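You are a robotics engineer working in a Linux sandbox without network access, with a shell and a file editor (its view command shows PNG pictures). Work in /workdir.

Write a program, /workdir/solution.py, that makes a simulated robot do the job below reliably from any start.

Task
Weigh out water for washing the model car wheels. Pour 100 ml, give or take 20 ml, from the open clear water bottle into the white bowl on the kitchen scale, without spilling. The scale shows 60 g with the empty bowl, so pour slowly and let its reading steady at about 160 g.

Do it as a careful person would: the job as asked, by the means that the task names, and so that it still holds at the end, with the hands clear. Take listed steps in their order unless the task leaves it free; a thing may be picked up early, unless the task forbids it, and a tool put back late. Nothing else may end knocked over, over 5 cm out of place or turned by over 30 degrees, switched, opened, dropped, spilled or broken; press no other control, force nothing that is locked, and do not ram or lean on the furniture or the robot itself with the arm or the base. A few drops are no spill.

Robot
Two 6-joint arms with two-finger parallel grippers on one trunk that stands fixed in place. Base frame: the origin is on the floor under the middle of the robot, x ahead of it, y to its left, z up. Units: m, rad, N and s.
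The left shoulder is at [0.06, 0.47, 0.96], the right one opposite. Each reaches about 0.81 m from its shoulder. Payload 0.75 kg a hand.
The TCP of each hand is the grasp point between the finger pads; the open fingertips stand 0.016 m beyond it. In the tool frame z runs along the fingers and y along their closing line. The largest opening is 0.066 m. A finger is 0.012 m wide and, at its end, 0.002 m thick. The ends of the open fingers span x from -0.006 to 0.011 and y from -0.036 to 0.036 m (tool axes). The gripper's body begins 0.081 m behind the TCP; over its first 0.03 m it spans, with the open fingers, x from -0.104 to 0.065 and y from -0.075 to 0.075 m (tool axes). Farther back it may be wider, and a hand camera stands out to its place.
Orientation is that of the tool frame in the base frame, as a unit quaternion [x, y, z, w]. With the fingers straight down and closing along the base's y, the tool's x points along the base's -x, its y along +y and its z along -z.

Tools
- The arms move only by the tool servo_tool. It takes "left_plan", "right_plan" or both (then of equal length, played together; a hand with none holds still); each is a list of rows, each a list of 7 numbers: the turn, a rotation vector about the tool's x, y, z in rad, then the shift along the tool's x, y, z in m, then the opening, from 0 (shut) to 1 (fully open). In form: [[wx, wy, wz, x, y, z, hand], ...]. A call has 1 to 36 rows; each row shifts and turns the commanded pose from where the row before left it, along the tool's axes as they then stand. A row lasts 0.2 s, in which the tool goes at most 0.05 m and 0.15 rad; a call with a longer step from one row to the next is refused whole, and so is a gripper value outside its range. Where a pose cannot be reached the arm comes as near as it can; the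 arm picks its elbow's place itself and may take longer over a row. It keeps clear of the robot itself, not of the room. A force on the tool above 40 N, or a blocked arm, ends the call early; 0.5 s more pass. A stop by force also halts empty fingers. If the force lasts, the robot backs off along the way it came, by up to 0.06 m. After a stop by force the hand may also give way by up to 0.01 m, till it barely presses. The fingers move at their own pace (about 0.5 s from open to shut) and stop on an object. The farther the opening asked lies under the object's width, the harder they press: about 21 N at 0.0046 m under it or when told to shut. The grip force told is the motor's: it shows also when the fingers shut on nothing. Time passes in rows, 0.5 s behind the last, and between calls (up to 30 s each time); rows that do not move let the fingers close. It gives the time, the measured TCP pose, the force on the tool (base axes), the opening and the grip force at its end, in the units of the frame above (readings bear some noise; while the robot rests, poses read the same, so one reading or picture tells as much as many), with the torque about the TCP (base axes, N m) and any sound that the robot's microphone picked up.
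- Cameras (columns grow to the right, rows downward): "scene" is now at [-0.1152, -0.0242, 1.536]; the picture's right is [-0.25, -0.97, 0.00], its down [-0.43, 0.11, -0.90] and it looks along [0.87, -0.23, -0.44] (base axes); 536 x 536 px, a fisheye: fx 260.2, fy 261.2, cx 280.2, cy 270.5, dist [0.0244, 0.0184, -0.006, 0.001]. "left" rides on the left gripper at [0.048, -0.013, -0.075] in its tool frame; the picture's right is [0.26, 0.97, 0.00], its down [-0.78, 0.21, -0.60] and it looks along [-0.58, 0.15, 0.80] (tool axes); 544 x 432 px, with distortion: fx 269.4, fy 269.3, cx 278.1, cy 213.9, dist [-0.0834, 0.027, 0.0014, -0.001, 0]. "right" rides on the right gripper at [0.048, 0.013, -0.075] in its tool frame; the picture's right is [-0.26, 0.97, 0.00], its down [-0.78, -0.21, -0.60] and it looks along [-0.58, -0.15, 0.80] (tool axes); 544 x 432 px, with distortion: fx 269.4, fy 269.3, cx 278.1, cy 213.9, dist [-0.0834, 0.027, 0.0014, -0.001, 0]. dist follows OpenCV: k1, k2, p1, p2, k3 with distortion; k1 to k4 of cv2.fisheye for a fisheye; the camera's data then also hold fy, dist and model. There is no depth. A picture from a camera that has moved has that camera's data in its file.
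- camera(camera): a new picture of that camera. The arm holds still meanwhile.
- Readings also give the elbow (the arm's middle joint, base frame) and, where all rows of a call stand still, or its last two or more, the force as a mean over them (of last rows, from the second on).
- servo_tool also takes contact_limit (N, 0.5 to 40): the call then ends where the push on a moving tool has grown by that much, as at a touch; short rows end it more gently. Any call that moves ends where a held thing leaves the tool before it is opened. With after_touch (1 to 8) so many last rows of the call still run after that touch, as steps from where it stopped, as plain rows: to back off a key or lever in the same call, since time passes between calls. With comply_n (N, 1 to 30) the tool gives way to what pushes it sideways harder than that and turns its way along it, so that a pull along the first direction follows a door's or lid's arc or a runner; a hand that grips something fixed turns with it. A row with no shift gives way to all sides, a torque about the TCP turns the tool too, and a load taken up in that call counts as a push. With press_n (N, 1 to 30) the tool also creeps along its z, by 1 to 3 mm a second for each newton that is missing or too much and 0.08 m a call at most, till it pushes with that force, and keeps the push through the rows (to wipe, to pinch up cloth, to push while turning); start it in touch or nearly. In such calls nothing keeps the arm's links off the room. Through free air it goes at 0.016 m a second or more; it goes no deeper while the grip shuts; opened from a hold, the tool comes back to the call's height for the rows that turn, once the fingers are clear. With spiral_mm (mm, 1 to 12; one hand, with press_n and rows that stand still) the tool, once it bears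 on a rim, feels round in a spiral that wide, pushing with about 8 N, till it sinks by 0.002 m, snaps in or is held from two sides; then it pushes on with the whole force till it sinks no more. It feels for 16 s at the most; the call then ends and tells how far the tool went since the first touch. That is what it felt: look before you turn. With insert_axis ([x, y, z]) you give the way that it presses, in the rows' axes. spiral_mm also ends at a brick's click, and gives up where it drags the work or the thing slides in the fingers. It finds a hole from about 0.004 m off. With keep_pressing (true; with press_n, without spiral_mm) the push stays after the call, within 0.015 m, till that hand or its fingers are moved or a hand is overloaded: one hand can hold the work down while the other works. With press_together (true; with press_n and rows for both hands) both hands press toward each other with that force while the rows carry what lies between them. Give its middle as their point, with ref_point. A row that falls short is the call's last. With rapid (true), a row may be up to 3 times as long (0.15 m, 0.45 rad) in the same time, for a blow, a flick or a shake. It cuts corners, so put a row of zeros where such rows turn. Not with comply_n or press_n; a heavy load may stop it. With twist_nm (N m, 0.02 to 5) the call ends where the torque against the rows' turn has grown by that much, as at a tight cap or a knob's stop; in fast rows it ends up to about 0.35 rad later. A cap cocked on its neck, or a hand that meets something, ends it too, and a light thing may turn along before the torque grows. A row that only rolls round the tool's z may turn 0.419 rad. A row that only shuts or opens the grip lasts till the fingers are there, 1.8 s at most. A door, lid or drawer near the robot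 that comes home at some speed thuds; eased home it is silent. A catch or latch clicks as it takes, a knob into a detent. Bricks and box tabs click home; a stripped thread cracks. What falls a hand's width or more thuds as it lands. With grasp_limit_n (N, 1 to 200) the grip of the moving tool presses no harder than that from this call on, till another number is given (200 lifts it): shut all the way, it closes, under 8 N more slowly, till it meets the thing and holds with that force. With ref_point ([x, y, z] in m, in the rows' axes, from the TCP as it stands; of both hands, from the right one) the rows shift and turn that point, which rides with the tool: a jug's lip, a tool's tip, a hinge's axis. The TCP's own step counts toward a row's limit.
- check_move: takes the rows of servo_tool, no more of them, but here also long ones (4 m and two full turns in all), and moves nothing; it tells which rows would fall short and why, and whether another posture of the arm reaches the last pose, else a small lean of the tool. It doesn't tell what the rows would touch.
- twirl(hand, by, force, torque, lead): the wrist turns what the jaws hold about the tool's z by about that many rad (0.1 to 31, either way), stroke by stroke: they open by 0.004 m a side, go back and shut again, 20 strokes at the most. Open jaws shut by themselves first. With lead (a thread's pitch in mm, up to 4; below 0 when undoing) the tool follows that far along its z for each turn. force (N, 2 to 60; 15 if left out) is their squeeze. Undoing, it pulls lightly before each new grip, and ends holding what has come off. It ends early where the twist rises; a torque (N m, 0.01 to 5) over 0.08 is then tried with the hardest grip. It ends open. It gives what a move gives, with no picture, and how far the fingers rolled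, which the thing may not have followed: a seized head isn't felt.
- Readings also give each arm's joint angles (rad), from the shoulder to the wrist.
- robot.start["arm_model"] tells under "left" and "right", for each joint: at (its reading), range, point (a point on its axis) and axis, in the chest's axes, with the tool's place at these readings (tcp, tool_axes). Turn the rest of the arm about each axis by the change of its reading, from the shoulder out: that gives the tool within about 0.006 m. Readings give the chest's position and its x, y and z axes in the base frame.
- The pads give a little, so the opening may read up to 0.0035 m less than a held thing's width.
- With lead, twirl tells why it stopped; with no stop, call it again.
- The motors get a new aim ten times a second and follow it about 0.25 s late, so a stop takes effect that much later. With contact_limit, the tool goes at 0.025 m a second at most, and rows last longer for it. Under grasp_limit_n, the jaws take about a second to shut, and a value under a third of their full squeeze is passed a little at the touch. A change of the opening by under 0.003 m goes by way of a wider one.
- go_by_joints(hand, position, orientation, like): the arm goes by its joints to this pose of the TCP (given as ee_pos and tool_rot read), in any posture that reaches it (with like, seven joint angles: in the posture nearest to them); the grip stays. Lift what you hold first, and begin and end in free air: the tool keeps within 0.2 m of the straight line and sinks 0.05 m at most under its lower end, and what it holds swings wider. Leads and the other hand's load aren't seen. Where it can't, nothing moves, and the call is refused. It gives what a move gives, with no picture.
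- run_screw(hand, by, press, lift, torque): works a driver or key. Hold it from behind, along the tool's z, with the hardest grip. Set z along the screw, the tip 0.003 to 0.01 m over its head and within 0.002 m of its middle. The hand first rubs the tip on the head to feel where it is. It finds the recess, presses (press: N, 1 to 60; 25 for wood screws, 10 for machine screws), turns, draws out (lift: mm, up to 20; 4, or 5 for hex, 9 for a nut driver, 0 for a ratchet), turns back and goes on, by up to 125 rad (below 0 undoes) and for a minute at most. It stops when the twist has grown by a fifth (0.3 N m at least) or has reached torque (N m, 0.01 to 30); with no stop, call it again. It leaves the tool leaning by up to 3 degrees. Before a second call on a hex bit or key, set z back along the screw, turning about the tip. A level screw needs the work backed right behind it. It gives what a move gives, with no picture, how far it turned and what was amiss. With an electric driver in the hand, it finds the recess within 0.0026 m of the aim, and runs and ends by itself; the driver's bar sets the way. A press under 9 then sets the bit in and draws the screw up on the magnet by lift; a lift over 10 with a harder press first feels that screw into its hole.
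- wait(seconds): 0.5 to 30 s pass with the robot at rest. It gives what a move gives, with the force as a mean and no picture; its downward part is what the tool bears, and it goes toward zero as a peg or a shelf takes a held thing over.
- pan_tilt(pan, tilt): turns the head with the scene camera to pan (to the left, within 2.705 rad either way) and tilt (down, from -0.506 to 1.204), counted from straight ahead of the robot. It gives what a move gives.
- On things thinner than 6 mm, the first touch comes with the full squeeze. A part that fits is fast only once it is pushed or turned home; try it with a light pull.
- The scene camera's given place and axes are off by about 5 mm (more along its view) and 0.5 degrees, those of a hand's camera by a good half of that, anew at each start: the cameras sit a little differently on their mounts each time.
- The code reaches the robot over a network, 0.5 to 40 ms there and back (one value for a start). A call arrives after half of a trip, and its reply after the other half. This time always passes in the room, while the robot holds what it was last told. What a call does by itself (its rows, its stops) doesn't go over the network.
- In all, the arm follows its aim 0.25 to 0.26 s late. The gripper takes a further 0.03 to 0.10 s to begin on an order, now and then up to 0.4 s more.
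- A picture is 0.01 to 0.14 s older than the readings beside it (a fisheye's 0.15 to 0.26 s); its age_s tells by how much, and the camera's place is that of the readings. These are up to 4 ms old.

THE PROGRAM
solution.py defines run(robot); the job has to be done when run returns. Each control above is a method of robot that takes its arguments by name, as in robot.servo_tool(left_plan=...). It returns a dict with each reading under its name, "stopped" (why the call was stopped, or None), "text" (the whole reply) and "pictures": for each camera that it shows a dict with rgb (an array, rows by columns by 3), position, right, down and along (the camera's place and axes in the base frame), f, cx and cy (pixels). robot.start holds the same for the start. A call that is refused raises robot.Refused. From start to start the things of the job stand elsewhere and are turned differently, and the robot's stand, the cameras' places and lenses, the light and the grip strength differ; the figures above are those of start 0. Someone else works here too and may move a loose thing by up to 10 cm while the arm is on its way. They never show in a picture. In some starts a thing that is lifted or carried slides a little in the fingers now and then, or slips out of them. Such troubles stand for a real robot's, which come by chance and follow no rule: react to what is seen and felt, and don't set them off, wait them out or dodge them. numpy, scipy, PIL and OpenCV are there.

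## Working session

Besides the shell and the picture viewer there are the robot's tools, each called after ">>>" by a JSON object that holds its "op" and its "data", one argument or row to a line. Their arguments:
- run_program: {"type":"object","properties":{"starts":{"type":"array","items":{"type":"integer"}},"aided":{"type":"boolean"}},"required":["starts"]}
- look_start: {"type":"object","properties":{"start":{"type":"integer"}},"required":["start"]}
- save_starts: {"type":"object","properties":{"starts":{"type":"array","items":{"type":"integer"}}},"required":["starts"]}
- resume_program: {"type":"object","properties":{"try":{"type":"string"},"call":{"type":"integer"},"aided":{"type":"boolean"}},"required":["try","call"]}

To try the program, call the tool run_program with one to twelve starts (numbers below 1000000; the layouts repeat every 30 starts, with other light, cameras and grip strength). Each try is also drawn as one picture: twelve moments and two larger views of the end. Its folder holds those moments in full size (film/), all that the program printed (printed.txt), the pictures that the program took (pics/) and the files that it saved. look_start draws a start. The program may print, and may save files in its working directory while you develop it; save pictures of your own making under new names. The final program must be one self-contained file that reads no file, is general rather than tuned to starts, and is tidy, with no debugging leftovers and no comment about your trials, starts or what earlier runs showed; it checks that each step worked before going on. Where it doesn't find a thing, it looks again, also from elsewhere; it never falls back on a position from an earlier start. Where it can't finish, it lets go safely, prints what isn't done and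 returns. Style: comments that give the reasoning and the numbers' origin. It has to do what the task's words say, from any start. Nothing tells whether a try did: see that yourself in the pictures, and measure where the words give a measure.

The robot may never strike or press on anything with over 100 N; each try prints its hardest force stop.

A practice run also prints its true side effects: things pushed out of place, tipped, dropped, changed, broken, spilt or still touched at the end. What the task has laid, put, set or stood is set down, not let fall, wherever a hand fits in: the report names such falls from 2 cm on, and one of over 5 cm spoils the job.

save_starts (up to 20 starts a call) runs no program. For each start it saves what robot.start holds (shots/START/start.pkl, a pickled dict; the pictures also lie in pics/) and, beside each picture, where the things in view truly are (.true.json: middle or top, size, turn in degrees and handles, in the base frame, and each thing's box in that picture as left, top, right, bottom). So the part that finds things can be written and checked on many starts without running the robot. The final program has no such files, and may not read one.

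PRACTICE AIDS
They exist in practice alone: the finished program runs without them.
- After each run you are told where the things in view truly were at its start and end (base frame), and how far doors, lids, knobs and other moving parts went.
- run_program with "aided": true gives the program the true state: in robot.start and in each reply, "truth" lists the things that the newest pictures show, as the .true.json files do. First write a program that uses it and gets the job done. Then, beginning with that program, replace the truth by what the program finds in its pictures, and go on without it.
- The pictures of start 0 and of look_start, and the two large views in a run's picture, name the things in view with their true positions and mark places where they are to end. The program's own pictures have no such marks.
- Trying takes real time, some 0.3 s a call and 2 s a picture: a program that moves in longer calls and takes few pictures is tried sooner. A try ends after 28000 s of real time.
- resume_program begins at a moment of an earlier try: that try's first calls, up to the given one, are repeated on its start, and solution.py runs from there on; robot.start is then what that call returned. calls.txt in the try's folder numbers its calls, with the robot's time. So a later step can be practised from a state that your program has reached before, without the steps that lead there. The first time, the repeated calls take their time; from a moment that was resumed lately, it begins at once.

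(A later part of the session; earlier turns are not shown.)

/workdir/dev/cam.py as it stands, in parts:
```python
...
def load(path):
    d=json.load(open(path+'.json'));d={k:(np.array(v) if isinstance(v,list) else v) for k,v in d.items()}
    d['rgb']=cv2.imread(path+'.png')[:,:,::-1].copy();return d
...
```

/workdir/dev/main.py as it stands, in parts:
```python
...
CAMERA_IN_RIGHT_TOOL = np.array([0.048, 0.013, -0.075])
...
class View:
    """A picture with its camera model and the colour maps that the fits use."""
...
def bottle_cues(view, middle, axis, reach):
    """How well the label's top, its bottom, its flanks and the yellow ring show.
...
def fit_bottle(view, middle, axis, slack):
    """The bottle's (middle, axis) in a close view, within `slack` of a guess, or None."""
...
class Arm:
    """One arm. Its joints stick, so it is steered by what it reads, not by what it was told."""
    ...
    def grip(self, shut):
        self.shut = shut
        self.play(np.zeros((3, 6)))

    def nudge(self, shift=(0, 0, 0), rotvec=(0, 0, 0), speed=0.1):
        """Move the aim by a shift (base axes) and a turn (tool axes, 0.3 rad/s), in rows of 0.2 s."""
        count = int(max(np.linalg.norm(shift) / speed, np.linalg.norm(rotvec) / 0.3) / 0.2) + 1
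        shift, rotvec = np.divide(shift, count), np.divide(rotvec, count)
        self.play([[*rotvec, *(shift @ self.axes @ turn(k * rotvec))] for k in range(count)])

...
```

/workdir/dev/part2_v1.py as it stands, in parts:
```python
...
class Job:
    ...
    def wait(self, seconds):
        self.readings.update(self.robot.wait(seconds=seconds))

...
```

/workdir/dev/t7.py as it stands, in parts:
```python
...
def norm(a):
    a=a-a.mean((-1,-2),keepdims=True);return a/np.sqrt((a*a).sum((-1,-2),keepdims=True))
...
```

```bash
cd /workdir; sed -n 230,333p solution.py; sed -n 468,732p solution.py; cat dev/dbg.py
```

```text
    return np.concatenate([places[..., :2], np.full(places.shape[:-1] + (1,), z)], -1)


# ---------------------------------------------------------------- perception

def camera_place_in_tool(view):
    """The right camera's true place, from the open fingertips in a tool-frame view, or None.

    The mount is some mm off, more than the room between the bottle and the fingers.
    The outline is each tip's end and the two edges that run back from it.
    """
    points, along = [], []
    for side in (1, -1):
        a, b = np.array([-0.0019, 0.034 * side, 0.016]), np.array([0.0089, 0.034 * side, 0.016])
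        for start, run in ((a, b - a), (a, np.array([-0.0076, 0.0019 * side, -0.025])),
                           (b, np.array([0.0014, 0.017 * side, -0.02]))):
            points += [start + t * run for t in np.linspace(0.1, 0.9, 8)]
            along += [unit(run)] * 8

    def score(reach):
        return lambda shift: soft(view.edge(points - shift[:, None], np.array(along), reach), 0.6)

    steps = span(0.011, 0.001)
    fits = [climb(score(1.2), shift, [0.0007] * 3)
            for shift in peaks(score(3.0), grid(steps, steps, steps), 0.003, 3)]
    shift, quality = ranked(fits)[0]
    return view.eye + shift if quality > 0.45 else None


def bottle_cues(view, middle, axis, reach):
    """How well the label's top, its bottom, its flanks and the yellow ring show.

    `middle` is the point of the axis at grip height; both hold one row per try.
    """
    middle, axis = middle[:, None], axis[:, None]
    to_eye = view.eye - middle
    to_eye = to_eye - axis * (to_eye * axis).sum(-1, keepdims=True)
    front = unit(to_eye)
    side = np.cross(axis, front)
    graze = np.arccos(np.minimum(BODY_R / np.linalg.norm(to_eye, axis=-1, keepdims=True), 0.9))

    def radial(angle):
        return np.cos(angle) * front + np.sin(angle) * side

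    def on(height, radius, angle):
        return middle + (height - GRIP_H) * axis + radius * radial(angle)

    arc = graze * np.linspace(-0.8, 0.8, 17)[:, None]
    top = view.step("green", on(LABEL_HIGH, BODY_R, arc), radial(arc + np.pi / 2), reach)
    low = view.step("green", on(LABEL_LOW, BODY_R, arc), radial(arc - np.pi / 2), reach)
    heights = np.tile(np.linspace(LABEL_LOW + 0.002, LABEL_HIGH - 0.001, 14), 2)[:, None]
    flanks = view.edge(on(heights, BODY_R, graze * np.repeat([-1, 1], 14)[:, None]), axis, reach)
    arc = np.linspace(-1.7, 1.7, 13)[:, None]
    ring = (view.at("yellow", on(RING_H, RING_R, arc), reach / 2)
            - view.at("yellow", on(RING_H + 0.004, RING_R + 0.008, arc), reach / 2))
    return np.stack([soft(top, 0.03), soft(low, 0.06), soft(flanks, 0.3), soft(ring, 0.3)], -1)


def spot_bottle(view):
    """Where an upright bottle may stand, as seen from afar; the likeliest place first."""
    def score(places):
        cues = bottle_cues(view, at_height(places, TABLE_Z + GRIP_H), np.tile(UP, (len(places), 1)), 1.0)
        # A product, since plain edges are everywhere but green under yellow is not.
        return np.prod(np.clip(cues[:, 1:] + [0.03, 0, 0.03], 0, 1), axis=1)

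    steps = span(0.32, 0.004)
    fits = [climb(score, place, [0.003] * 2, 5, 100)
            for place in peaks(score, grid(steps, steps) + WORKPLACE, 0.03, 4)]
    # The bottle scores over 0.016 even with its blank side to the camera, clutter under 0.012.
    return [at_height(place, TABLE_Z + GRIP_H) for place, quality in ranked(fits) if quality > 0.012]


def fit_bottle(view, middle, axis, slack):
    """The bottle's (middle, axis) in a close view, within `slack` of a guess, or None."""
    frame = turn_onto(UP, axis)

    def axes(x):
        return unit(np.column_stack([x[:, 3:], np.ones(len(x))]) @ frame.T)

    def score(reach):
        return lambda x: bottle_cues(view, x[:, :3], axes(x), reach).sum(1)

    # The label's top line is so thin that a blur of over 4 px would wipe it out.
    steps = span(slack, min(0.005, slack / 6))
    tries = grid(steps, steps, steps, [0], [0]) + [*middle, 0, 0]
    spread = np.array([0.004] * 3 + [0.05] * 2)
    fits = []
    for x in [[*middle, 0, 0]] + peaks(score(4.0), tries, 0.008, 6):
        x = climb(score(3.0), x, spread, 7)[0]
        fits.append(climb(score(1.5), x, 0.3 * spread, 5))
    # Print on the label can pass for the edge of a smaller one, so try nearer and farther.
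    x = ranked(fits)[0][0]
    for far in (0.88, 0.94, 1.06, 1.12):
        place = view.eye + far * (x[:3] - view.eye)
        fits.append(climb(score(1.5), [*place, *x[3:]], 0.7 * spread, 10))
    x = climb(score(1.5), ranked(fits)[0][0], 0.15 * spread, 10)[0][None]
    middle, axis = x[0, :3], axes(x)[0]
    cues = bottle_cues(view, x[:, :3], axes(x), 1.5)[0]
    if (view.eye - middle) @ axis > LABEL_LOW - GRIP_H:
        cues = np.delete(cues, 1)  # the camera looks up, so it may miss an edge below itself
    # A true fit gives 0.2 to 0.7 on each cue; a false one leaves one of them near 0.
    return (middle, axis) if cues.min() > 0.12 and cues.mean() > 0.33 else None


    return x if match > 0.7 else None


# -------------------------------------------------------------------- motion

class Arm:
    """One arm. Its joints stick, so it is steered by what it reads, not by what it was told."""

    def __init__(self, robot, side, readings):
        self.robot, self.side, self.readings = robot, side, readings
        self.shut = False

    @property
    def place(self):
        return np.array(self.readings[f"{self.side}_ee_pos"])

    @property
    def axes(self):
        return Rotation.from_quat(self.readings[f"{self.side}_tool_rot"]).as_matrix()

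    @property
    def opening(self):
        return self.readings[f"{self.side}_opening"]

    def play(self, rows):
        for i in range(0, len(rows), 36):
            plan = [[*map(float, row), 0.0 if self.shut else 1.0] for row in rows[i:i + 36]]
            self.readings.update(self.robot.servo_tool(**{f"{self.side}_plan": plan}))
            if self.readings["stopped"]:
                break

    def grip(self, shut):
        self.shut = shut
        self.play(np.zeros((3, 6)))

    def nudge(self, shift=(0, 0, 0), rotvec=(0, 0, 0), speed=0.1):
        """Move the aim by a shift (base axes) and a turn (tool axes, 0.3 rad/s), in rows of 0.2 s."""
        count = int(max(np.linalg.norm(shift) / speed, np.linalg.norm(rotvec) / 0.3) / 0.2) + 1
        shift, rotvec = np.divide(shift, count), np.divide(rotvec, count)
        self.play([[*rotvec, *(shift @ self.axes @ turn(k * rotvec))] for k in range(count)])

    def head_for(self, place, axes, speed=0.1):
        self.nudge(place - self.place, Rotation.from_matrix(self.axes.T @ axes).as_rotvec(), speed)

    def move_to(self, place, axes):
        """Go there, and again by what is left over, which takes up the joints' play."""
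        for _ in range(4):
            if np.linalg.norm(place - self.place) < 0.005 and np.allclose(axes, self.axes, atol=0.03):
                return
            self.head_for(place, axes)
        if np.linalg.norm(place - self.place) > 0.025:
            raise Trouble(f"the {self.side} hand does not get to {place.round(3)}")

    def change_posture(self, place, axes, like):
        try:
            self.readings.update(self.robot.go_by_joints(
                hand=self.side, position=list(place), like=like,
                orientation=Rotation.from_matrix(axes).as_quat().tolist()))
        except self.robot.Refused:
            pass  # the straight way is left
        self.move_to(place, axes)


def pose_error(sightings):
    """The turn from the right hand's read axes to its true ones.

    A sighting is the hand's (place, axes) and the bottle's (middle, axis) in the tool
    frame. The bottle stands upright, which tells the hand's tilt; and it stands
    still, so its seeming drift to the side as the hand comes nearer tells the yaw.
    """
    tilt = turn_onto(unit(sum(axes @ axis for _, axes, _, axis in sightings)), UP)
    sideways = sightings[-1][1][:, 1]
    drift = np.array([(place + tilt @ axes @ middle) @ sideways for place, axes, middle, _ in sightings])
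    gaps = np.array([middle[2] for _, _, middle, _ in sightings])
    gaps -= gaps.mean()
    # Damped by (0.0007 m of noise / 0.05 rad of likely yaw) squared.
    return turn([0, 0, -(gaps @ drift) / (gaps @ gaps + 0.0002)]) @ tilt


def approach_heading(bottle, bowl):
    """As straight from the shoulder as leaves 0.012 between the hand and the bowl's rim."""
    back = np.linspace(0, 0.3, 31)[:, None]
    half_width = np.minimum(0.04 + 0.43 * back, 0.075)  # the open fingers widen to the body

    def room(heading):
        _, left, ahead = facing(heading).T
        flanks = np.vstack([bottle - back * ahead + side * half_width * left for side in (1, -1)])
        return min(np.linalg.norm((flanks - bowl)[:, :2], axis=1).min() - RIM_R, 0.012)

    return max(heading_from_shoulder(bottle) + np.radians(sorted(range(-24, 25, 2), key=abs)), key=room)


class Job:
    """The steps of the job, and what has been found out so far.

    The bowl is kept in the coordinates of the camera that found it. The bottle's home
    is kept in the right arm's, which differ from them by `offset`.
    """

    def __init__(self, robot):
        self.robot = robot
        self.readings = dict(robot.start)
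        self.left, self.right = Arm(robot, "left", self.readings), Arm(robot, "right", self.readings)
        view = View(robot.start["pictures"]["right"])
        self.camera_axes, self.camera_places = self.right.axes.T @ view.axes, []
        self.in_tool_frame(view, calibrate=True)
        self.error, self.offset = np.eye(3), np.zeros(3)
        self.lookout = self.bowl = self.heading = self.pour_heading = None
        self.home = self.home_heading = self.home_seen = None  # as the bottle was first taken
        self.held = None  # the bottle's (middle, axis) in the tool frame
        self.held_opening = self.anchor = self.display = None
        self.grams = EMPTY_GRAMS  # the last steady reading
        self.near_bottle = False

    # ---- looking

    def look(self, camera):
        return View(self.robot.camera(camera=camera)["pictures"][camera])

    def in_tool_frame(self, view, calibrate=False):
        """A view of the right camera, told in the tool frame.

        A glint on a finger can spoil one picture's measure of the camera's place, so the
        median of several counts.
        """
        view.eye, view.axes = CAMERA_IN_RIGHT_TOOL, self.camera_axes
        place = camera_place_in_tool(view) if calibrate else None
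        if place is not None:
            self.camera_places.append(place)
        view.eye = np.median(self.camera_places or [view.eye], axis=0)
        return view

    def calibrated(self):
        """Whether three pictures agree on the camera's place; sound ones do to 0.5 mm."""
        places = self.camera_places
        return len(places) > 2 and np.sum(np.abs(places - np.median(places, axis=0)).max(1) < 0.001) > 2

    def look_from_left_hand(self):
        """The left camera's view, with its pose set right by the bowl's rim."""
        view = self.look("left")
        centre, level = self.anchor
        view.eye, view.axes = self.bowl + level @ (view.eye - centre), level @ view.axes
        return view

    def overview(self):
        """A new view from where the things were found, so that the places in it compare."""
        camera, _, place = self.lookout
        if np.linalg.norm(place - self.left.place) > 0.015:
            self.left.move_to(place, LEFT_REST[1])
        return self.look(camera)

    def get_ready(self):
        """Both hands to where the head camera sees past them, the right one held level."""
        self.left.change_posture(*LEFT_REST, like=LEFT_POSTURE)
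        self.right.change_posture(*RIGHT_REST, like=RIGHT_POSTURE)

    def find_things(self):
        """Find the bowl, and give the middle of the standing bottle."""
        self.right.move_to(*RIGHT_REST)
        for lookout in LOOKOUTS:
            self.lookout = lookout
            self.robot.pan_tilt(pan=lookout[1], tilt=HEAD_TILT)
            view = self.overview()
            bowl, bottles = spot_bowl(view), spot_bottle(view)
            if bowl is not None and bottles:
                self.bowl = bowl
                return bottles[0]
        raise Trouble("the bowl and an upright bottle are not to be seen")

    # ---- taking the bottle

    def still_there(self, bottle):
        """Only if the bottle has not moved do two cameras' places for it belong together."""
        return any(np.linalg.norm(again - bottle) < 0.012 for again in spot_bottle(self.overview()))

    def sight_bottle(self, middle, slack):
        """The bottle's (middle, axis) in the tool frame, if its middle is near this place."""
        axes = self.error @ self.right.axes
        expected = (middle - self.right.place) @ axes
        view = self.in_tool_frame(self.look("right"), calibrate=expected[2] > 0.05)
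        seen = fit_bottle(view, expected, UP @ axes, slack)
        return seen if seen and np.abs(seen[0] - expected).max() < slack else None

    def first_sight(self, bottle):
        """The bottle's middle by the arm's own measure, which may be 0.08 off the head's."""
        hand = self.right
        # A little high, as the hand may hang lower than it reads; dipped, to see the whole label.
        place = bottle - 0.18 * facing(self.heading)[:, 2] + 0.015 * UP
        for swing in np.radians([0, 12, -12]):  # from 0.07 to the side, a finger hides the ring
            hand.move_to(place, facing(self.heading + swing, np.radians(15)))
            self.near_bottle, self.error = True, np.eye(3)
            seen = self.sight_bottle(bottle, 0.11)
            if not self.still_there(bottle):
                break
            if seen is not None:
                self.error = turn_onto(hand.axes @ seen[1], UP)
                return hand.place + self.error @ hand.axes @ seen[0]
        return None

    def close_in(self, middle, gap):
        """Move the hand till the bottle's middle should lie `gap` ahead of it."""
        hand, axes = self.right, facing(self.heading)
        if gap > 0.05:
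            hand.head_for(middle - gap * axes[:, 2], self.error.T @ axes)
        else:
            # This near, turns and needless changes of height would only shake the aim.
            shift = middle - gap * (self.error @ hand.axes)[:, 2] - hand.place
            shift[2] *= abs(shift[2]) > 0.004
            hand.nudge(shift, speed=0.025)

    def approach(self, bottle):
        """Bring the open fingers round the bottle; False if it does not stay where it was seen."""
        hand = self.right
        self.heading = approach_heading(bottle, self.bowl)
        middle = untouched = self.first_sight(bottle)
        if middle is None:
            return False
        sightings = []
        for gap, side_play, height_play in APPROACH:
            for tries in range(8):
                self.close_in(middle, gap)
                # The arm's error changes with its posture, most of all as the hand comes level.
                seen = self.sight_bottle(middle, 0.015 if sightings else 0.04)
                if seen is None or not (sightings or self.still_there(bottle)):
                    return False
                if gap > 0.03:
                    sightings.append((hand.place, hand.axes, *seen))
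                    self.error = pose_error(sightings)
                    untouched = hand.place + self.error @ hand.axes @ seen[0]
                middle = hand.place + self.error @ hand.axes @ seen[0]
                # A finger that drags the bottle tips it, and from 6 degrees on it would jam.
                lean = angle_between(self.error @ hand.axes @ seen[1], UP)
                if np.linalg.norm((middle - untouched)[:2]) > 0.007 or lean > np.radians(3):
                    return False
                low, aside, ahead = seen[0]
                lined_up = abs(aside) < side_play * (1 + tries / 4) and abs(low) < height_play
                if lined_up and (gap > 0.1 or self.calibrated()) and (gap > 0 or ahead < 0.003):
                    break
            else:
                return False
        return True

    def withdraw(self):
        """Open fingers straight back from the bottle, and a little upward, as the arm sags."""
        if self.near_bottle:
            back = -(self.error @ self.right.axes)[:, 2]
            self.right.nudge(0.04 * back + 0.012 * UP, speed=0.03)
            self.right.nudge(0.09 * back + 0.012 * UP)
            self.near_bottle = False

    def take_bottle(self, bottle):
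        """Grip the bottle; False, with the hand clear of it again, if that has not worked."""
        if self.approach(bottle):
            self.right.grip(shut=True)
            if self.right.opening > HELD_OPENING:
                self.held = np.zeros(3), np.array([-1.0, 0, 0])
                self.see_hold()
                self.offset = self.held_middle() - bottle
                if self.home is None:
                    self.home, self.home_seen = self.held_middle(), bottle
                    self.home_heading = self.heading
                return True
            self.right.grip(shut=False)
        self.withdraw()
        return False


# ======================= DEBUG TAIL =======================
import pickle, io
np.set_printoptions(precision=1, suppress=True, linewidth=220)
_LOG = []; _T = {}; _OUT = io.StringIO()
def _p(*a): print(*a, file=_OUT)
class _Proxy:
    def __init__(s, robot): s.r = robot; s.start = robot.start; s.Refused = robot.Refused; s.rec('start', robot.start, {})
    def rec(s, tag, r, kw):
        for t in r.get('truth', []):
            n = t['name']
            if n in _T and n not in ('white-spoked wheel',) and np.linalg.norm(np.subtract(t['centre'], _T[n]['centre'])) > (0.03 if n == 'water bottle' else 0.002) and (n != 'water bottle' or _T.get('open', 1) > 0.062):
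                _p('MOVED', len(_LOG), n, _T[n]['centre'], t['centre'])
            _T[n] = t
        if 'right_opening' in r: _T['open'] = r['right_opening']
        q = {k: v for k, v in r.items() if k not in ('pictures', 'arm_model')}
        q['pictures'] = {c: {k: v for k, v in p.items() if k != 'rgb'} for c, p in r.get('pictures', {}).items()}
        _LOG.append((tag, kw, q))
        if r.get('stopped'): _p('STOPPED', len(_LOG) - 1, tag, r['stopped'])
        if 'heard' in r.get('text', '').lower() or 'sound' in r.get('text', '').lower() or 'thud' in r.get('text', '').lower(): _p('SOUND', len(_LOG) - 1, [l for l in r['text'].splitlines() if any(w in l.lower() for w in ('heard', 'sound', 'thud'))])
        return r
    def __getattr__(s, n):
        return lambda **kw: s.rec(n, getattr(s.r, n)(**kw), kw)
def _tb():
    return np.array(_T['water bottle']['centre']) * 1000 if 'water bottle' in _T else None
def _yaw(): return _T['water bottle'].get('yaw') if 'water bottle' in _T else None
def _wrap(name, show):
    f = getattr(Job, name)
    def g(self, *a, **k):
        out = None
        try:
            out = f(self, *a, **k); return out
        except BaseException as e:
            out = repr(e); raise
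        finally:
            try:
                t = show(self, out) if not isinstance(out, str) else [out]
                if t: _p(f'{len(_LOG)-1:3d} t={self.readings["t"]:5.1f} {name}', *t)
            except Exception as e: _p(name, 'dbg', repr(e))
    setattr(Job, name, g)
_wrap('approach', lambda s, o: [o, 'camera y', (np.array(s.camera_places) - CAMERA_IN_RIGHT_TOOL)[:, 1] * 1000])
_wrap('find_things', lambda s, o: [s.lookout[:2], o * 1000, 'true', _tb(), _yaw(), 'bowl', s.bowl * 1000])
_wrap('sight_bottle', lambda s, o: [o and o[0] * 1000, o and np.degrees(o[1][1:]), _tb(), _yaw()])
_wrap('still_there', lambda s, o: [] if o else [o])
_wrap('take_bottle', lambda s, o: [o, 'heading', np.degrees(s.heading).round(), 'err', np.degrees(Rotation.from_matrix(s.error).as_rotvec()), 'offset', s.offset * 1000, 'held', s.held and s.held[0] * 1000, 'true', _tb(), _yaw()])
_wrap('carry', lambda s, o: [s.held[0] * 1000, np.degrees(s.held[1][1:]), 'open', s.right.opening, 'mid', (s.held_middle() - s.offset) * 1000, 'true', _tb(), 'F', np.array(s.readings['right_contact_force'])])
_wrap('watch_scale', lambda s, o: [s.bowl * 1000, (s.anchor[0] - s.bowl) * 1000, np.degrees(Rotation.from_matrix(s.anchor[1]).as_rotvec()), (s.display[:2] - s.bowl[:2]) * 1000, s.display[3:] * 100])
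_M = []
def _miss(s, o):
    _M.append(None if o is None else o[:2] * 1000)
    if len(_M) > 1 and s.tilt() > DRY_TILT + 0.03: return []
    if 'wash bowl' not in _T: return [np.degrees(s.tilt()).round(), _M[-1]]
    true = _tb() - 6.5 * s.held_axis() - at_height(np.array(_T['wash bowl']['centre']), RIM_Z) * 1000
    return [np.degrees(s.tilt()).round(), _M[-1], 'true miss', true - (s.held_middle() - s.offset - s.bowl) * 1000]
_wrap('mouth_miss', _miss)
_wrap('let_go', lambda s, o: [_tb(), _yaw()])
_gi = Job.grams_in; _G = []
def _g(s, v):
    o = _gi(s, v); _G.append(f'{np.degrees(s.tilt()):.1f}:{o}'); return o
Job.grams_in = _g
def _flush(s, o):
    t = ' '.join(_G); _G.clear(); m = np.array([x for x in _M if x is not None] or [[np.nan] * 2]); n = len(_M); _M.clear()
    return [t, '| ring', len(m), 'of', n, m.min(0), m.max(0)]
_wrap('weigh', lambda s, o: [s.grams])
_wrap('pour_a_while', _flush)
_sh = Job.see_hold
def _s(s):
    b = s.held; _sh(s)
    if s.held is b or np.linalg.norm(s.held[0] - b[0]) > 0.004 or angle_between(s.held[1], b[1]) > 0.06:
        _p('   ', len(_LOG) - 1, 'hold', 'UNSEEN' if s.held is b else '', b[0] * 1000, '->', s.held[0] * 1000, np.degrees(s.held[1][1:]), 'open', s.right.opening, 'tilt', np.degrees(s.tilt()).round(), 'true', _tb())
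Job.see_hold = _s
_run = run
def run(robot):
    try: _run(_Proxy(robot))
    finally:
        pickle.dump(_LOG, open('log2.pkl', 'wb')); open('debug.txt', 'w').write(_OUT.getvalue())
```

```bash
cd /workdir/runs; sed -n 20,42p 024_start1027/calls.txt; python3 - <<'E'
# any stretch of 4+ arm moves in a row without a picture while the bottle is held shows the same fault
import glob
for d in sorted(glob.glob('/workdir/runs/02[234]_*')):
    C=[l.split() for l in open(d+'/calls.txt')]
    runs=[];n=0
    for c in C:
        if c[3]=='servo_tool': n+=1
        else:
            if n>=4: runs.append((int(c[0])-n,n))
            n=0
    print(d[-4:],len(C),runs)
E
```

```text
20 25.2 s servo_tool
21 25.2 s camera
22 26.9 s servo_tool
23 26.9 s camera
24 29.0 s servo_tool
25 29.0 s camera
26 31.1 s servo_tool
27 31.1 s camera
28 31.9 s camera
29 35.2 s servo_tool
30 36.0 s servo_tool
31 36.0 s camera
32 36.6 s camera
33 37.2 s camera
34 37.6 s camera
35 39.0 s wait
36 39.0 s camera
37 40.0 s servo_tool
38 40.0 s camera
39 41.9 s servo_tool
40 41.9 s camera
41 43.5 s servo_tool
42 43.5 s camera
1000 211 [(42, 5), (203, 5)]
1001 160 [(151, 7)]
1002 160 [(151, 5)]
1003 181 [(172, 5)]
1004 171 [(164, 5)]
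1005 171 [(164, 5)]
1006 182 [(32, 4), (175, 5)]
1007 164 [(157, 5)]
1008 157 [(148, 7)]
1009 179 [(170, 7)]
1010 267 [(52, 5), (258, 5)]
1011 178 [(170, 5)]
1012 185 [(176, 5)]
1013 173 [(166, 5)]
1014 162 [(155, 5)]
1015 160 [(152, 5)]
1016 158 [(151, 5)]
1017 175 [(167, 5)]
1018 168 [(161, 5)]
1019 227 [(51, 7), (220, 5)]
1020 166 [(158, 6)]
1021 164 [(156, 6)]
1022 169 [(161, 5)]
1023 152 [(145, 5)]
1024 166 [(159, 5)]
1025 160 [(153, 5)]
1026 158 [(151, 5)]
1027 203 [(131, 15), (195, 5)]
1028 174 [(166, 5)]
1029 178 [(170, 6)]
```

```bash
cd /workdir/dev; cat > tail_holds.py <<'E'

import pickle
def run(robot):
    R = dict(robot.start)
    R.update(robot.wait(seconds=0.5))
    hand = Arm(robot, "right", R)
    base, axes = hand.place, hand.axes
    out = []
    def shot(tag):
        r = robot.camera(camera="right")
        p = r["pictures"]["right"]
        t = [t for t in r.get("truth", []) if t["name"] == "water bottle"]
        out.append(dict(tag=tag, pic=p, opening=hand.opening, place=hand.place, axes=hand.axes, truth=t))
        print(tag, hand.opening, ((hand.place - base) @ axes * 1000).round(), t and (t[0]["centre"], t[0].get("tilt")), R["stopped"])
    shot("base")
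    for low, ahead in [(0, -6), (0, -10), (0, -14), (0, -18), (0, -24), (0, -30), (15, -16), (30, -16), (15, 0), (30, 0), (40, 0), (46, 0), (52, 0), (58, 0), (66, 0), (76, 0), (88, 0), (100, 0), (50, 0), (10, 0), (0, 6), (0, 10), (0, 14), (0, 18)]:
        hand.grip(shut=False)
        goal = base - axes @ np.array([low, 0, ahead]) / 1000
        for _ in range(3):
            d = goal - hand.place
            if np.linalg.norm(d) > 0.0025:
                hand.nudge(d, speed=0.03)
        hand.grip(shut=True)
        shot((low, ahead))
    hand.grip(shut=False)
    pickle.dump(out, open("holds.pkl", "wb"))
E
cat main.py tail_holds.py > ../solution.py
```

```text
(no output)
```

>>> {"op": "resume_program", "data": {
  "try": "024_start1027",
  "call": 27,
  "aided": true
}}

```text
start 1027: the program ran to its end; ended at 128 s after 105 calls; force stops 0; side effects: none; picture: runs/029_start1027/film.png
truly, at the start (base frame, m): water bottle middle [0.663, -0.148, 0.906], turned -177.0 degrees; wash bowl middle [0.619, 0.011, 0.849], turned -135.0 degrees; kitchen scale tare button middle [0.585, -0.101, 0.819], slid to -0.0 (shut 0.0, open 0.002); kitchen scale middle [0.607, -0.001, 0.809], turned -45.0 degrees
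truly, at the end (base frame, m): water bottle middle [0.662, -0.148, 0.906], turned -177.0 degrees; wash bowl middle [0.619, 0.011, 0.849], turned -135.0 degrees; soldering iron cord middle [0.77, -0.246, 0.808]; kitchen scale middle [0.607, -0.001, 0.809], turned -45.0 degrees; soldering station middle [0.861, -0.157, 0.84], turned -45.0 degrees; soldering iron middle [0.903, -0.193, 0.834], turned -45.0 degrees; soldering station cord middle [0.864, 0.033, 0.827]; soldering station plug middle [0.882, 0.09, 0.94], turned -45.0 degrees; white-spoked wheel middle [1.063, -0.238, 0.804], turned -73.0 degrees
truly, parts that move: kitchen scale tare button slides from 0 (shut) to 2 (open) mm: -0 at the start, -0 to -0 on the way, -0 at the end; soldering station heat dial turns from 0 (shut) to 270 (open) degrees: 0 at the start, 0 to 0 on the way, 0 at the end
base 0.0581 [0. 0. 0.] ([0.662, -0.147, 0.907], 0) None
(0, -6) 0.0565 [-0.  1.  7.] ([0.663, -0.147, 0.907], 0) None
(0, -10) 0.0562 [-1.  0.  9.] ([0.663, -0.147, 0.907], 0) None
(0, -14) 0.0555 [ 0. -0. 13.] ([0.664, -0.147, 0.907], 0) None
(0, -18) 0.0545 [-0.  0. 18.] ([0.664, -0.147, 0.907], 0) None
(0, -24) 0.0536 [-1.  1. 24.] ([0.665, -0.147, 0.907], 0) None
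(0, -30) 0.0522 [ 1.  1. 30.] ([0.665, -0.147, 0.907], 0) None
(15, -16) 0.0554 [-17.  -1.  15.] ([0.665, -0.147, 0.906], 0) None
(30, -16) 0.0555 [-29.  -1.  16.] ([0.665, -0.147, 0.907], 0) None
(15, 0) 0.0587 [-15.  -0.   1.] ([0.664, -0.146, 0.907], 0) None
(30, 0) 0.0593 [-30.   0.   1.] ([0.663, -0.146, 0.907], 0) None
(40, 0) 0.0589 [-39.   0.   0.] ([0.663, -0.146, 0.907], 0) None
(46, 0) 0.0577 [-46.  -1.  -1.] ([0.663, -0.147, 0.907], 0) None
(52, 0) 0.0546 [-51.   1.  -0.] ([0.662, -0.146, 0.907], 1) None
(58, 0) 0.0505 [-57.  -1.  -0.] ([0.663, -0.147, 0.907], 0) None
(66, 0) 0.0436 [-67.  -0.  -0.] ([0.663, -0.147, 0.907], 0) None
(76, 0) 0.0382 [-75.  -1.  -0.] ([0.663, -0.147, 0.906], 0) None
(88, 0) 0.0305 [-87.  -0.  -0.] ([0.663, -0.147, 0.907], 0) None
(100, 0) 0.0259 [-98.  -1.  -1.] ([0.663, -0.147, 0.907], 0) None
(50, 0) 0.053 [-52.  -1.   1.] ([0.663, -0.147, 0.907], 0) None
(10, 0) 0.0583 [-9.  0.  0.] ([0.662, -0.147, 0.907], 0) None
(0, 6) 0.0601 [-1. -1. -6.] ([0.663, -0.147, 0.907], 0) None
(0, 10) 0.0601 [  9.   1. -13.] ([0.662, -0.146, 0.907], 1) None
(0, 14) 0.0597 [  0.   0. -13.] ([0.662, -0.147, 0.907], 0) None
(0, 18) 0.0589 [ -0.   0. -18.] ([0.662, -0.147, 0.907], 0) None
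```

```bash
cd /workdir; cp dev/final_073808.py solution.py; md5sum solution.py; ls -dt runs/* | head -2; ls $(ls -dt runs/* | head -1)
```

```text
073808303ea0c6c9fdbf251f8b9261bb  solution.py
runs/029_start1027
runs/028_start1027
calls.txt
film
film.png
holds.pkl
pics
printed.txt
solution.py
```

```bash
cd /workdir/dev; cat > t39.py <<'E'
import pickle,sys,json,cv2,numpy as np,time
from main import *
np.set_printoptions(precision=1,suppress=True,linewidth=220)
cam=np.array([[-0.26,0.97,0.0],[-0.78,-0.21,-0.60],[-0.58,-0.15,0.80]]).T
H=pickle.load(open(sys.argv[1],'rb'));T=[]
for h in H:
    v=View(h['pic']);v.axes=h['axes'].T@v.axes;v.eye=CAMERA_IN_RIGHT_TOOL
    true=(H[0]['place']-h['place'])@h['axes']*1000
    o=[]
    for s in (0.015,0.045):
        f=fit_bottle(v,np.zeros(3),np.array([-1.,0,0]),s)
        o.append(None if f is None else (f[0]*1000,np.degrees(f[1][1:]),bottle_cues(v,f[0][None],f[1][None],1.5)[0]*100))
    print(h['tag'],h['opening'],true,'|',*(o[0] or [None]),'|',*(o[1] or [None]),flush=True)
    im=cv2.resize(h['pic']['rgb'][...,::-1],None,fx=0.66,fy=0.66);cv2.putText(im,str(h['tag']),(4,18),0,0.6,(0,255,255),2);T.append(im)
while len(T)%5: T.append(T[0]*0)
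cv2.imwrite('/workdir/pics/holds.png',np.vstack([np.hstack(T[i:i+5]) for i in range(0,len(T),5)]))
E
python3 t39.py ../runs/029_start1027/holds.pkl
```

```text
base 0.0581 [0. 0. 0.] | [-2.5  1.1 -1.1] [0.2 0. ] [54.9 59.1 64.9 40.4] | [-2.5  1.1 -1.1] [0.2 0. ] [55.2 59.  64.9 40.2]
(0, -6) 0.0565 [ 0.4 -0.5 -6.9] | [-2.3  1.4 -8. ] [ 0.  -0.1] [45.  60.9 68.5 33.5] | [-2.3  1.4 -8. ] [ 0.  -0.2] [45.2 60.9 68.7 33. ]
(0, -10) 0.0562 [ 1.  -0.1 -9.4] | [ -1.4   1.3 -10.1] [-0.4 -0. ] [36.6 60.3 69.  34.4] | [ -1.4   1.3 -10.1] [-0.4 -0. ] [36.8 60.2 68.7 34.6]
(0, -14) 0.0555 [ -0.2   0.3 -13.5] | [ -2.4   1.3 -13.6] [-0.7 -0.1] [34.  61.3 68.9 24.9] | [ -2.5   1.3 -13.6] [-0.7 -0.1] [33.9 61.5 69.3 24.4]
(0, -18) 0.0545 [  0.5   0.  -18.4] | None | None
(0, -24) 0.0536 [  1.4  -0.4 -23.6] | None | None
(0, -30) 0.0522 [ -0.8  -0.6 -30. ] | None | None
(15, -16) 0.0554 [ 17.8   1.  -14.6] | [ 14.7   1.4 -12.7] [-0.5 -1.6] [79.9 -3.6 68.9 45.9] | [ 14.7   1.4 -12.7] [-0.5 -1.6] [79.9 -3.6 68.9 45.9]
(30, -16) 0.0555 [ 29.7   1.  -14.6] | [ 27.    1.4 -13.1] [-0.4 -1.8] [71.5  0.  49.7 48.9] | [ 27.    1.4 -13.1] [-0.4 -1.8] [71.5  0.  49.7 48.9]
(15, 0) 0.0587 [15.2  0.2 -0.3] | [13.1  1.8  0.5] [-0.4 -1.5] [71.1 38.8 49.9 50. ] | [13.1  1.8  0.5] [-0.4 -1.5] [71.3 38.5 50.1 50. ]
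(30, 0) 0.0593 [29.9 -0.   0.2] | [27.5  1.3  1.4] [ 0.3 -1.8] [88.6  0.  50.3 51.7] | [27.5  1.3  1.4] [ 0.3 -1.7] [88.6  0.  50.3 51.7]
(40, 0) 0.0589 [39.2  0.   1.2] | None | [36.2  1.   2.4] [ 0.3 -2.5] [73.   0.  36.5 52.7]
(46, 0) 0.0577 [45.9  0.6  2. ] | None | [43.8  1.7  2.4] [-0.2 -2.2] [67.9  0.  31.1 52.7]
(52, 0) 0.0546 [50.6 -0.7  2.1] | None | None
(58, 0) 0.0505 [57.1  0.7  2.6] | None | None
(66, 0) 0.0436 [66.8  0.4  2.5] | None | None
(76, 0) 0.0382 [74.8  1.1  3.1] | None | None
(88, 0) 0.0305 [87.3  0.5  3.4] | None | None
(100, 0) 0.0259 [98.4  1.3  4.5] | None | None
(50, 0) 0.053 [52.4  0.6 -0.6] | None | None
(10, 0) 0.0583 [ 8.6 -0.2 -0.1] | [ 6.6  1.1 -1.2] [ 0.2 -0.8] [60.3 56.8 66.2 43.1] | [ 6.6  1.1 -1.2] [ 0.1 -0.8] [60.5 56.8 65.9 43.1]
(0, 6) 0.0601 [0.9 0.8 5.7] | [-1.6  1.3  5. ] [-0.2  0.3] [56.2 59.3 65.8 42.8] | [-1.6  1.3  5. ] [-0.2  0.3] [55.9 59.4 65.9 42.9]
(0, 10) 0.0601 [-9.3 -0.8 12.3] | [-12.8   1.1  12. ] [ 0.6 -1.8] [65.2 59.3 64.5 45.3] | [-12.8   1.1  12. ] [ 0.6 -1.8] [65.2 59.2 64.6 45.3]
(0, 14) 0.0597 [-0.7 -0.4 13.3] | [-3.5  0.9 12.5] [ 0.1 -2. ] [63.2 54.1 64.7 46.4] | [-3.5  0.9 12.5] [ 0.1 -1.9] [63.  53.7 64.9 46.8]
(0, 18) 0.0589 [-0.2 -0.4 17.6] | [-3.   0.7 16.3] [ 0.4 -1.9] [64.4 55.7 63.7 47. ] | [-3.   0.7 16.3] [ 0.4 -1.9] [64.4 55.7 63.7 47. ]
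```

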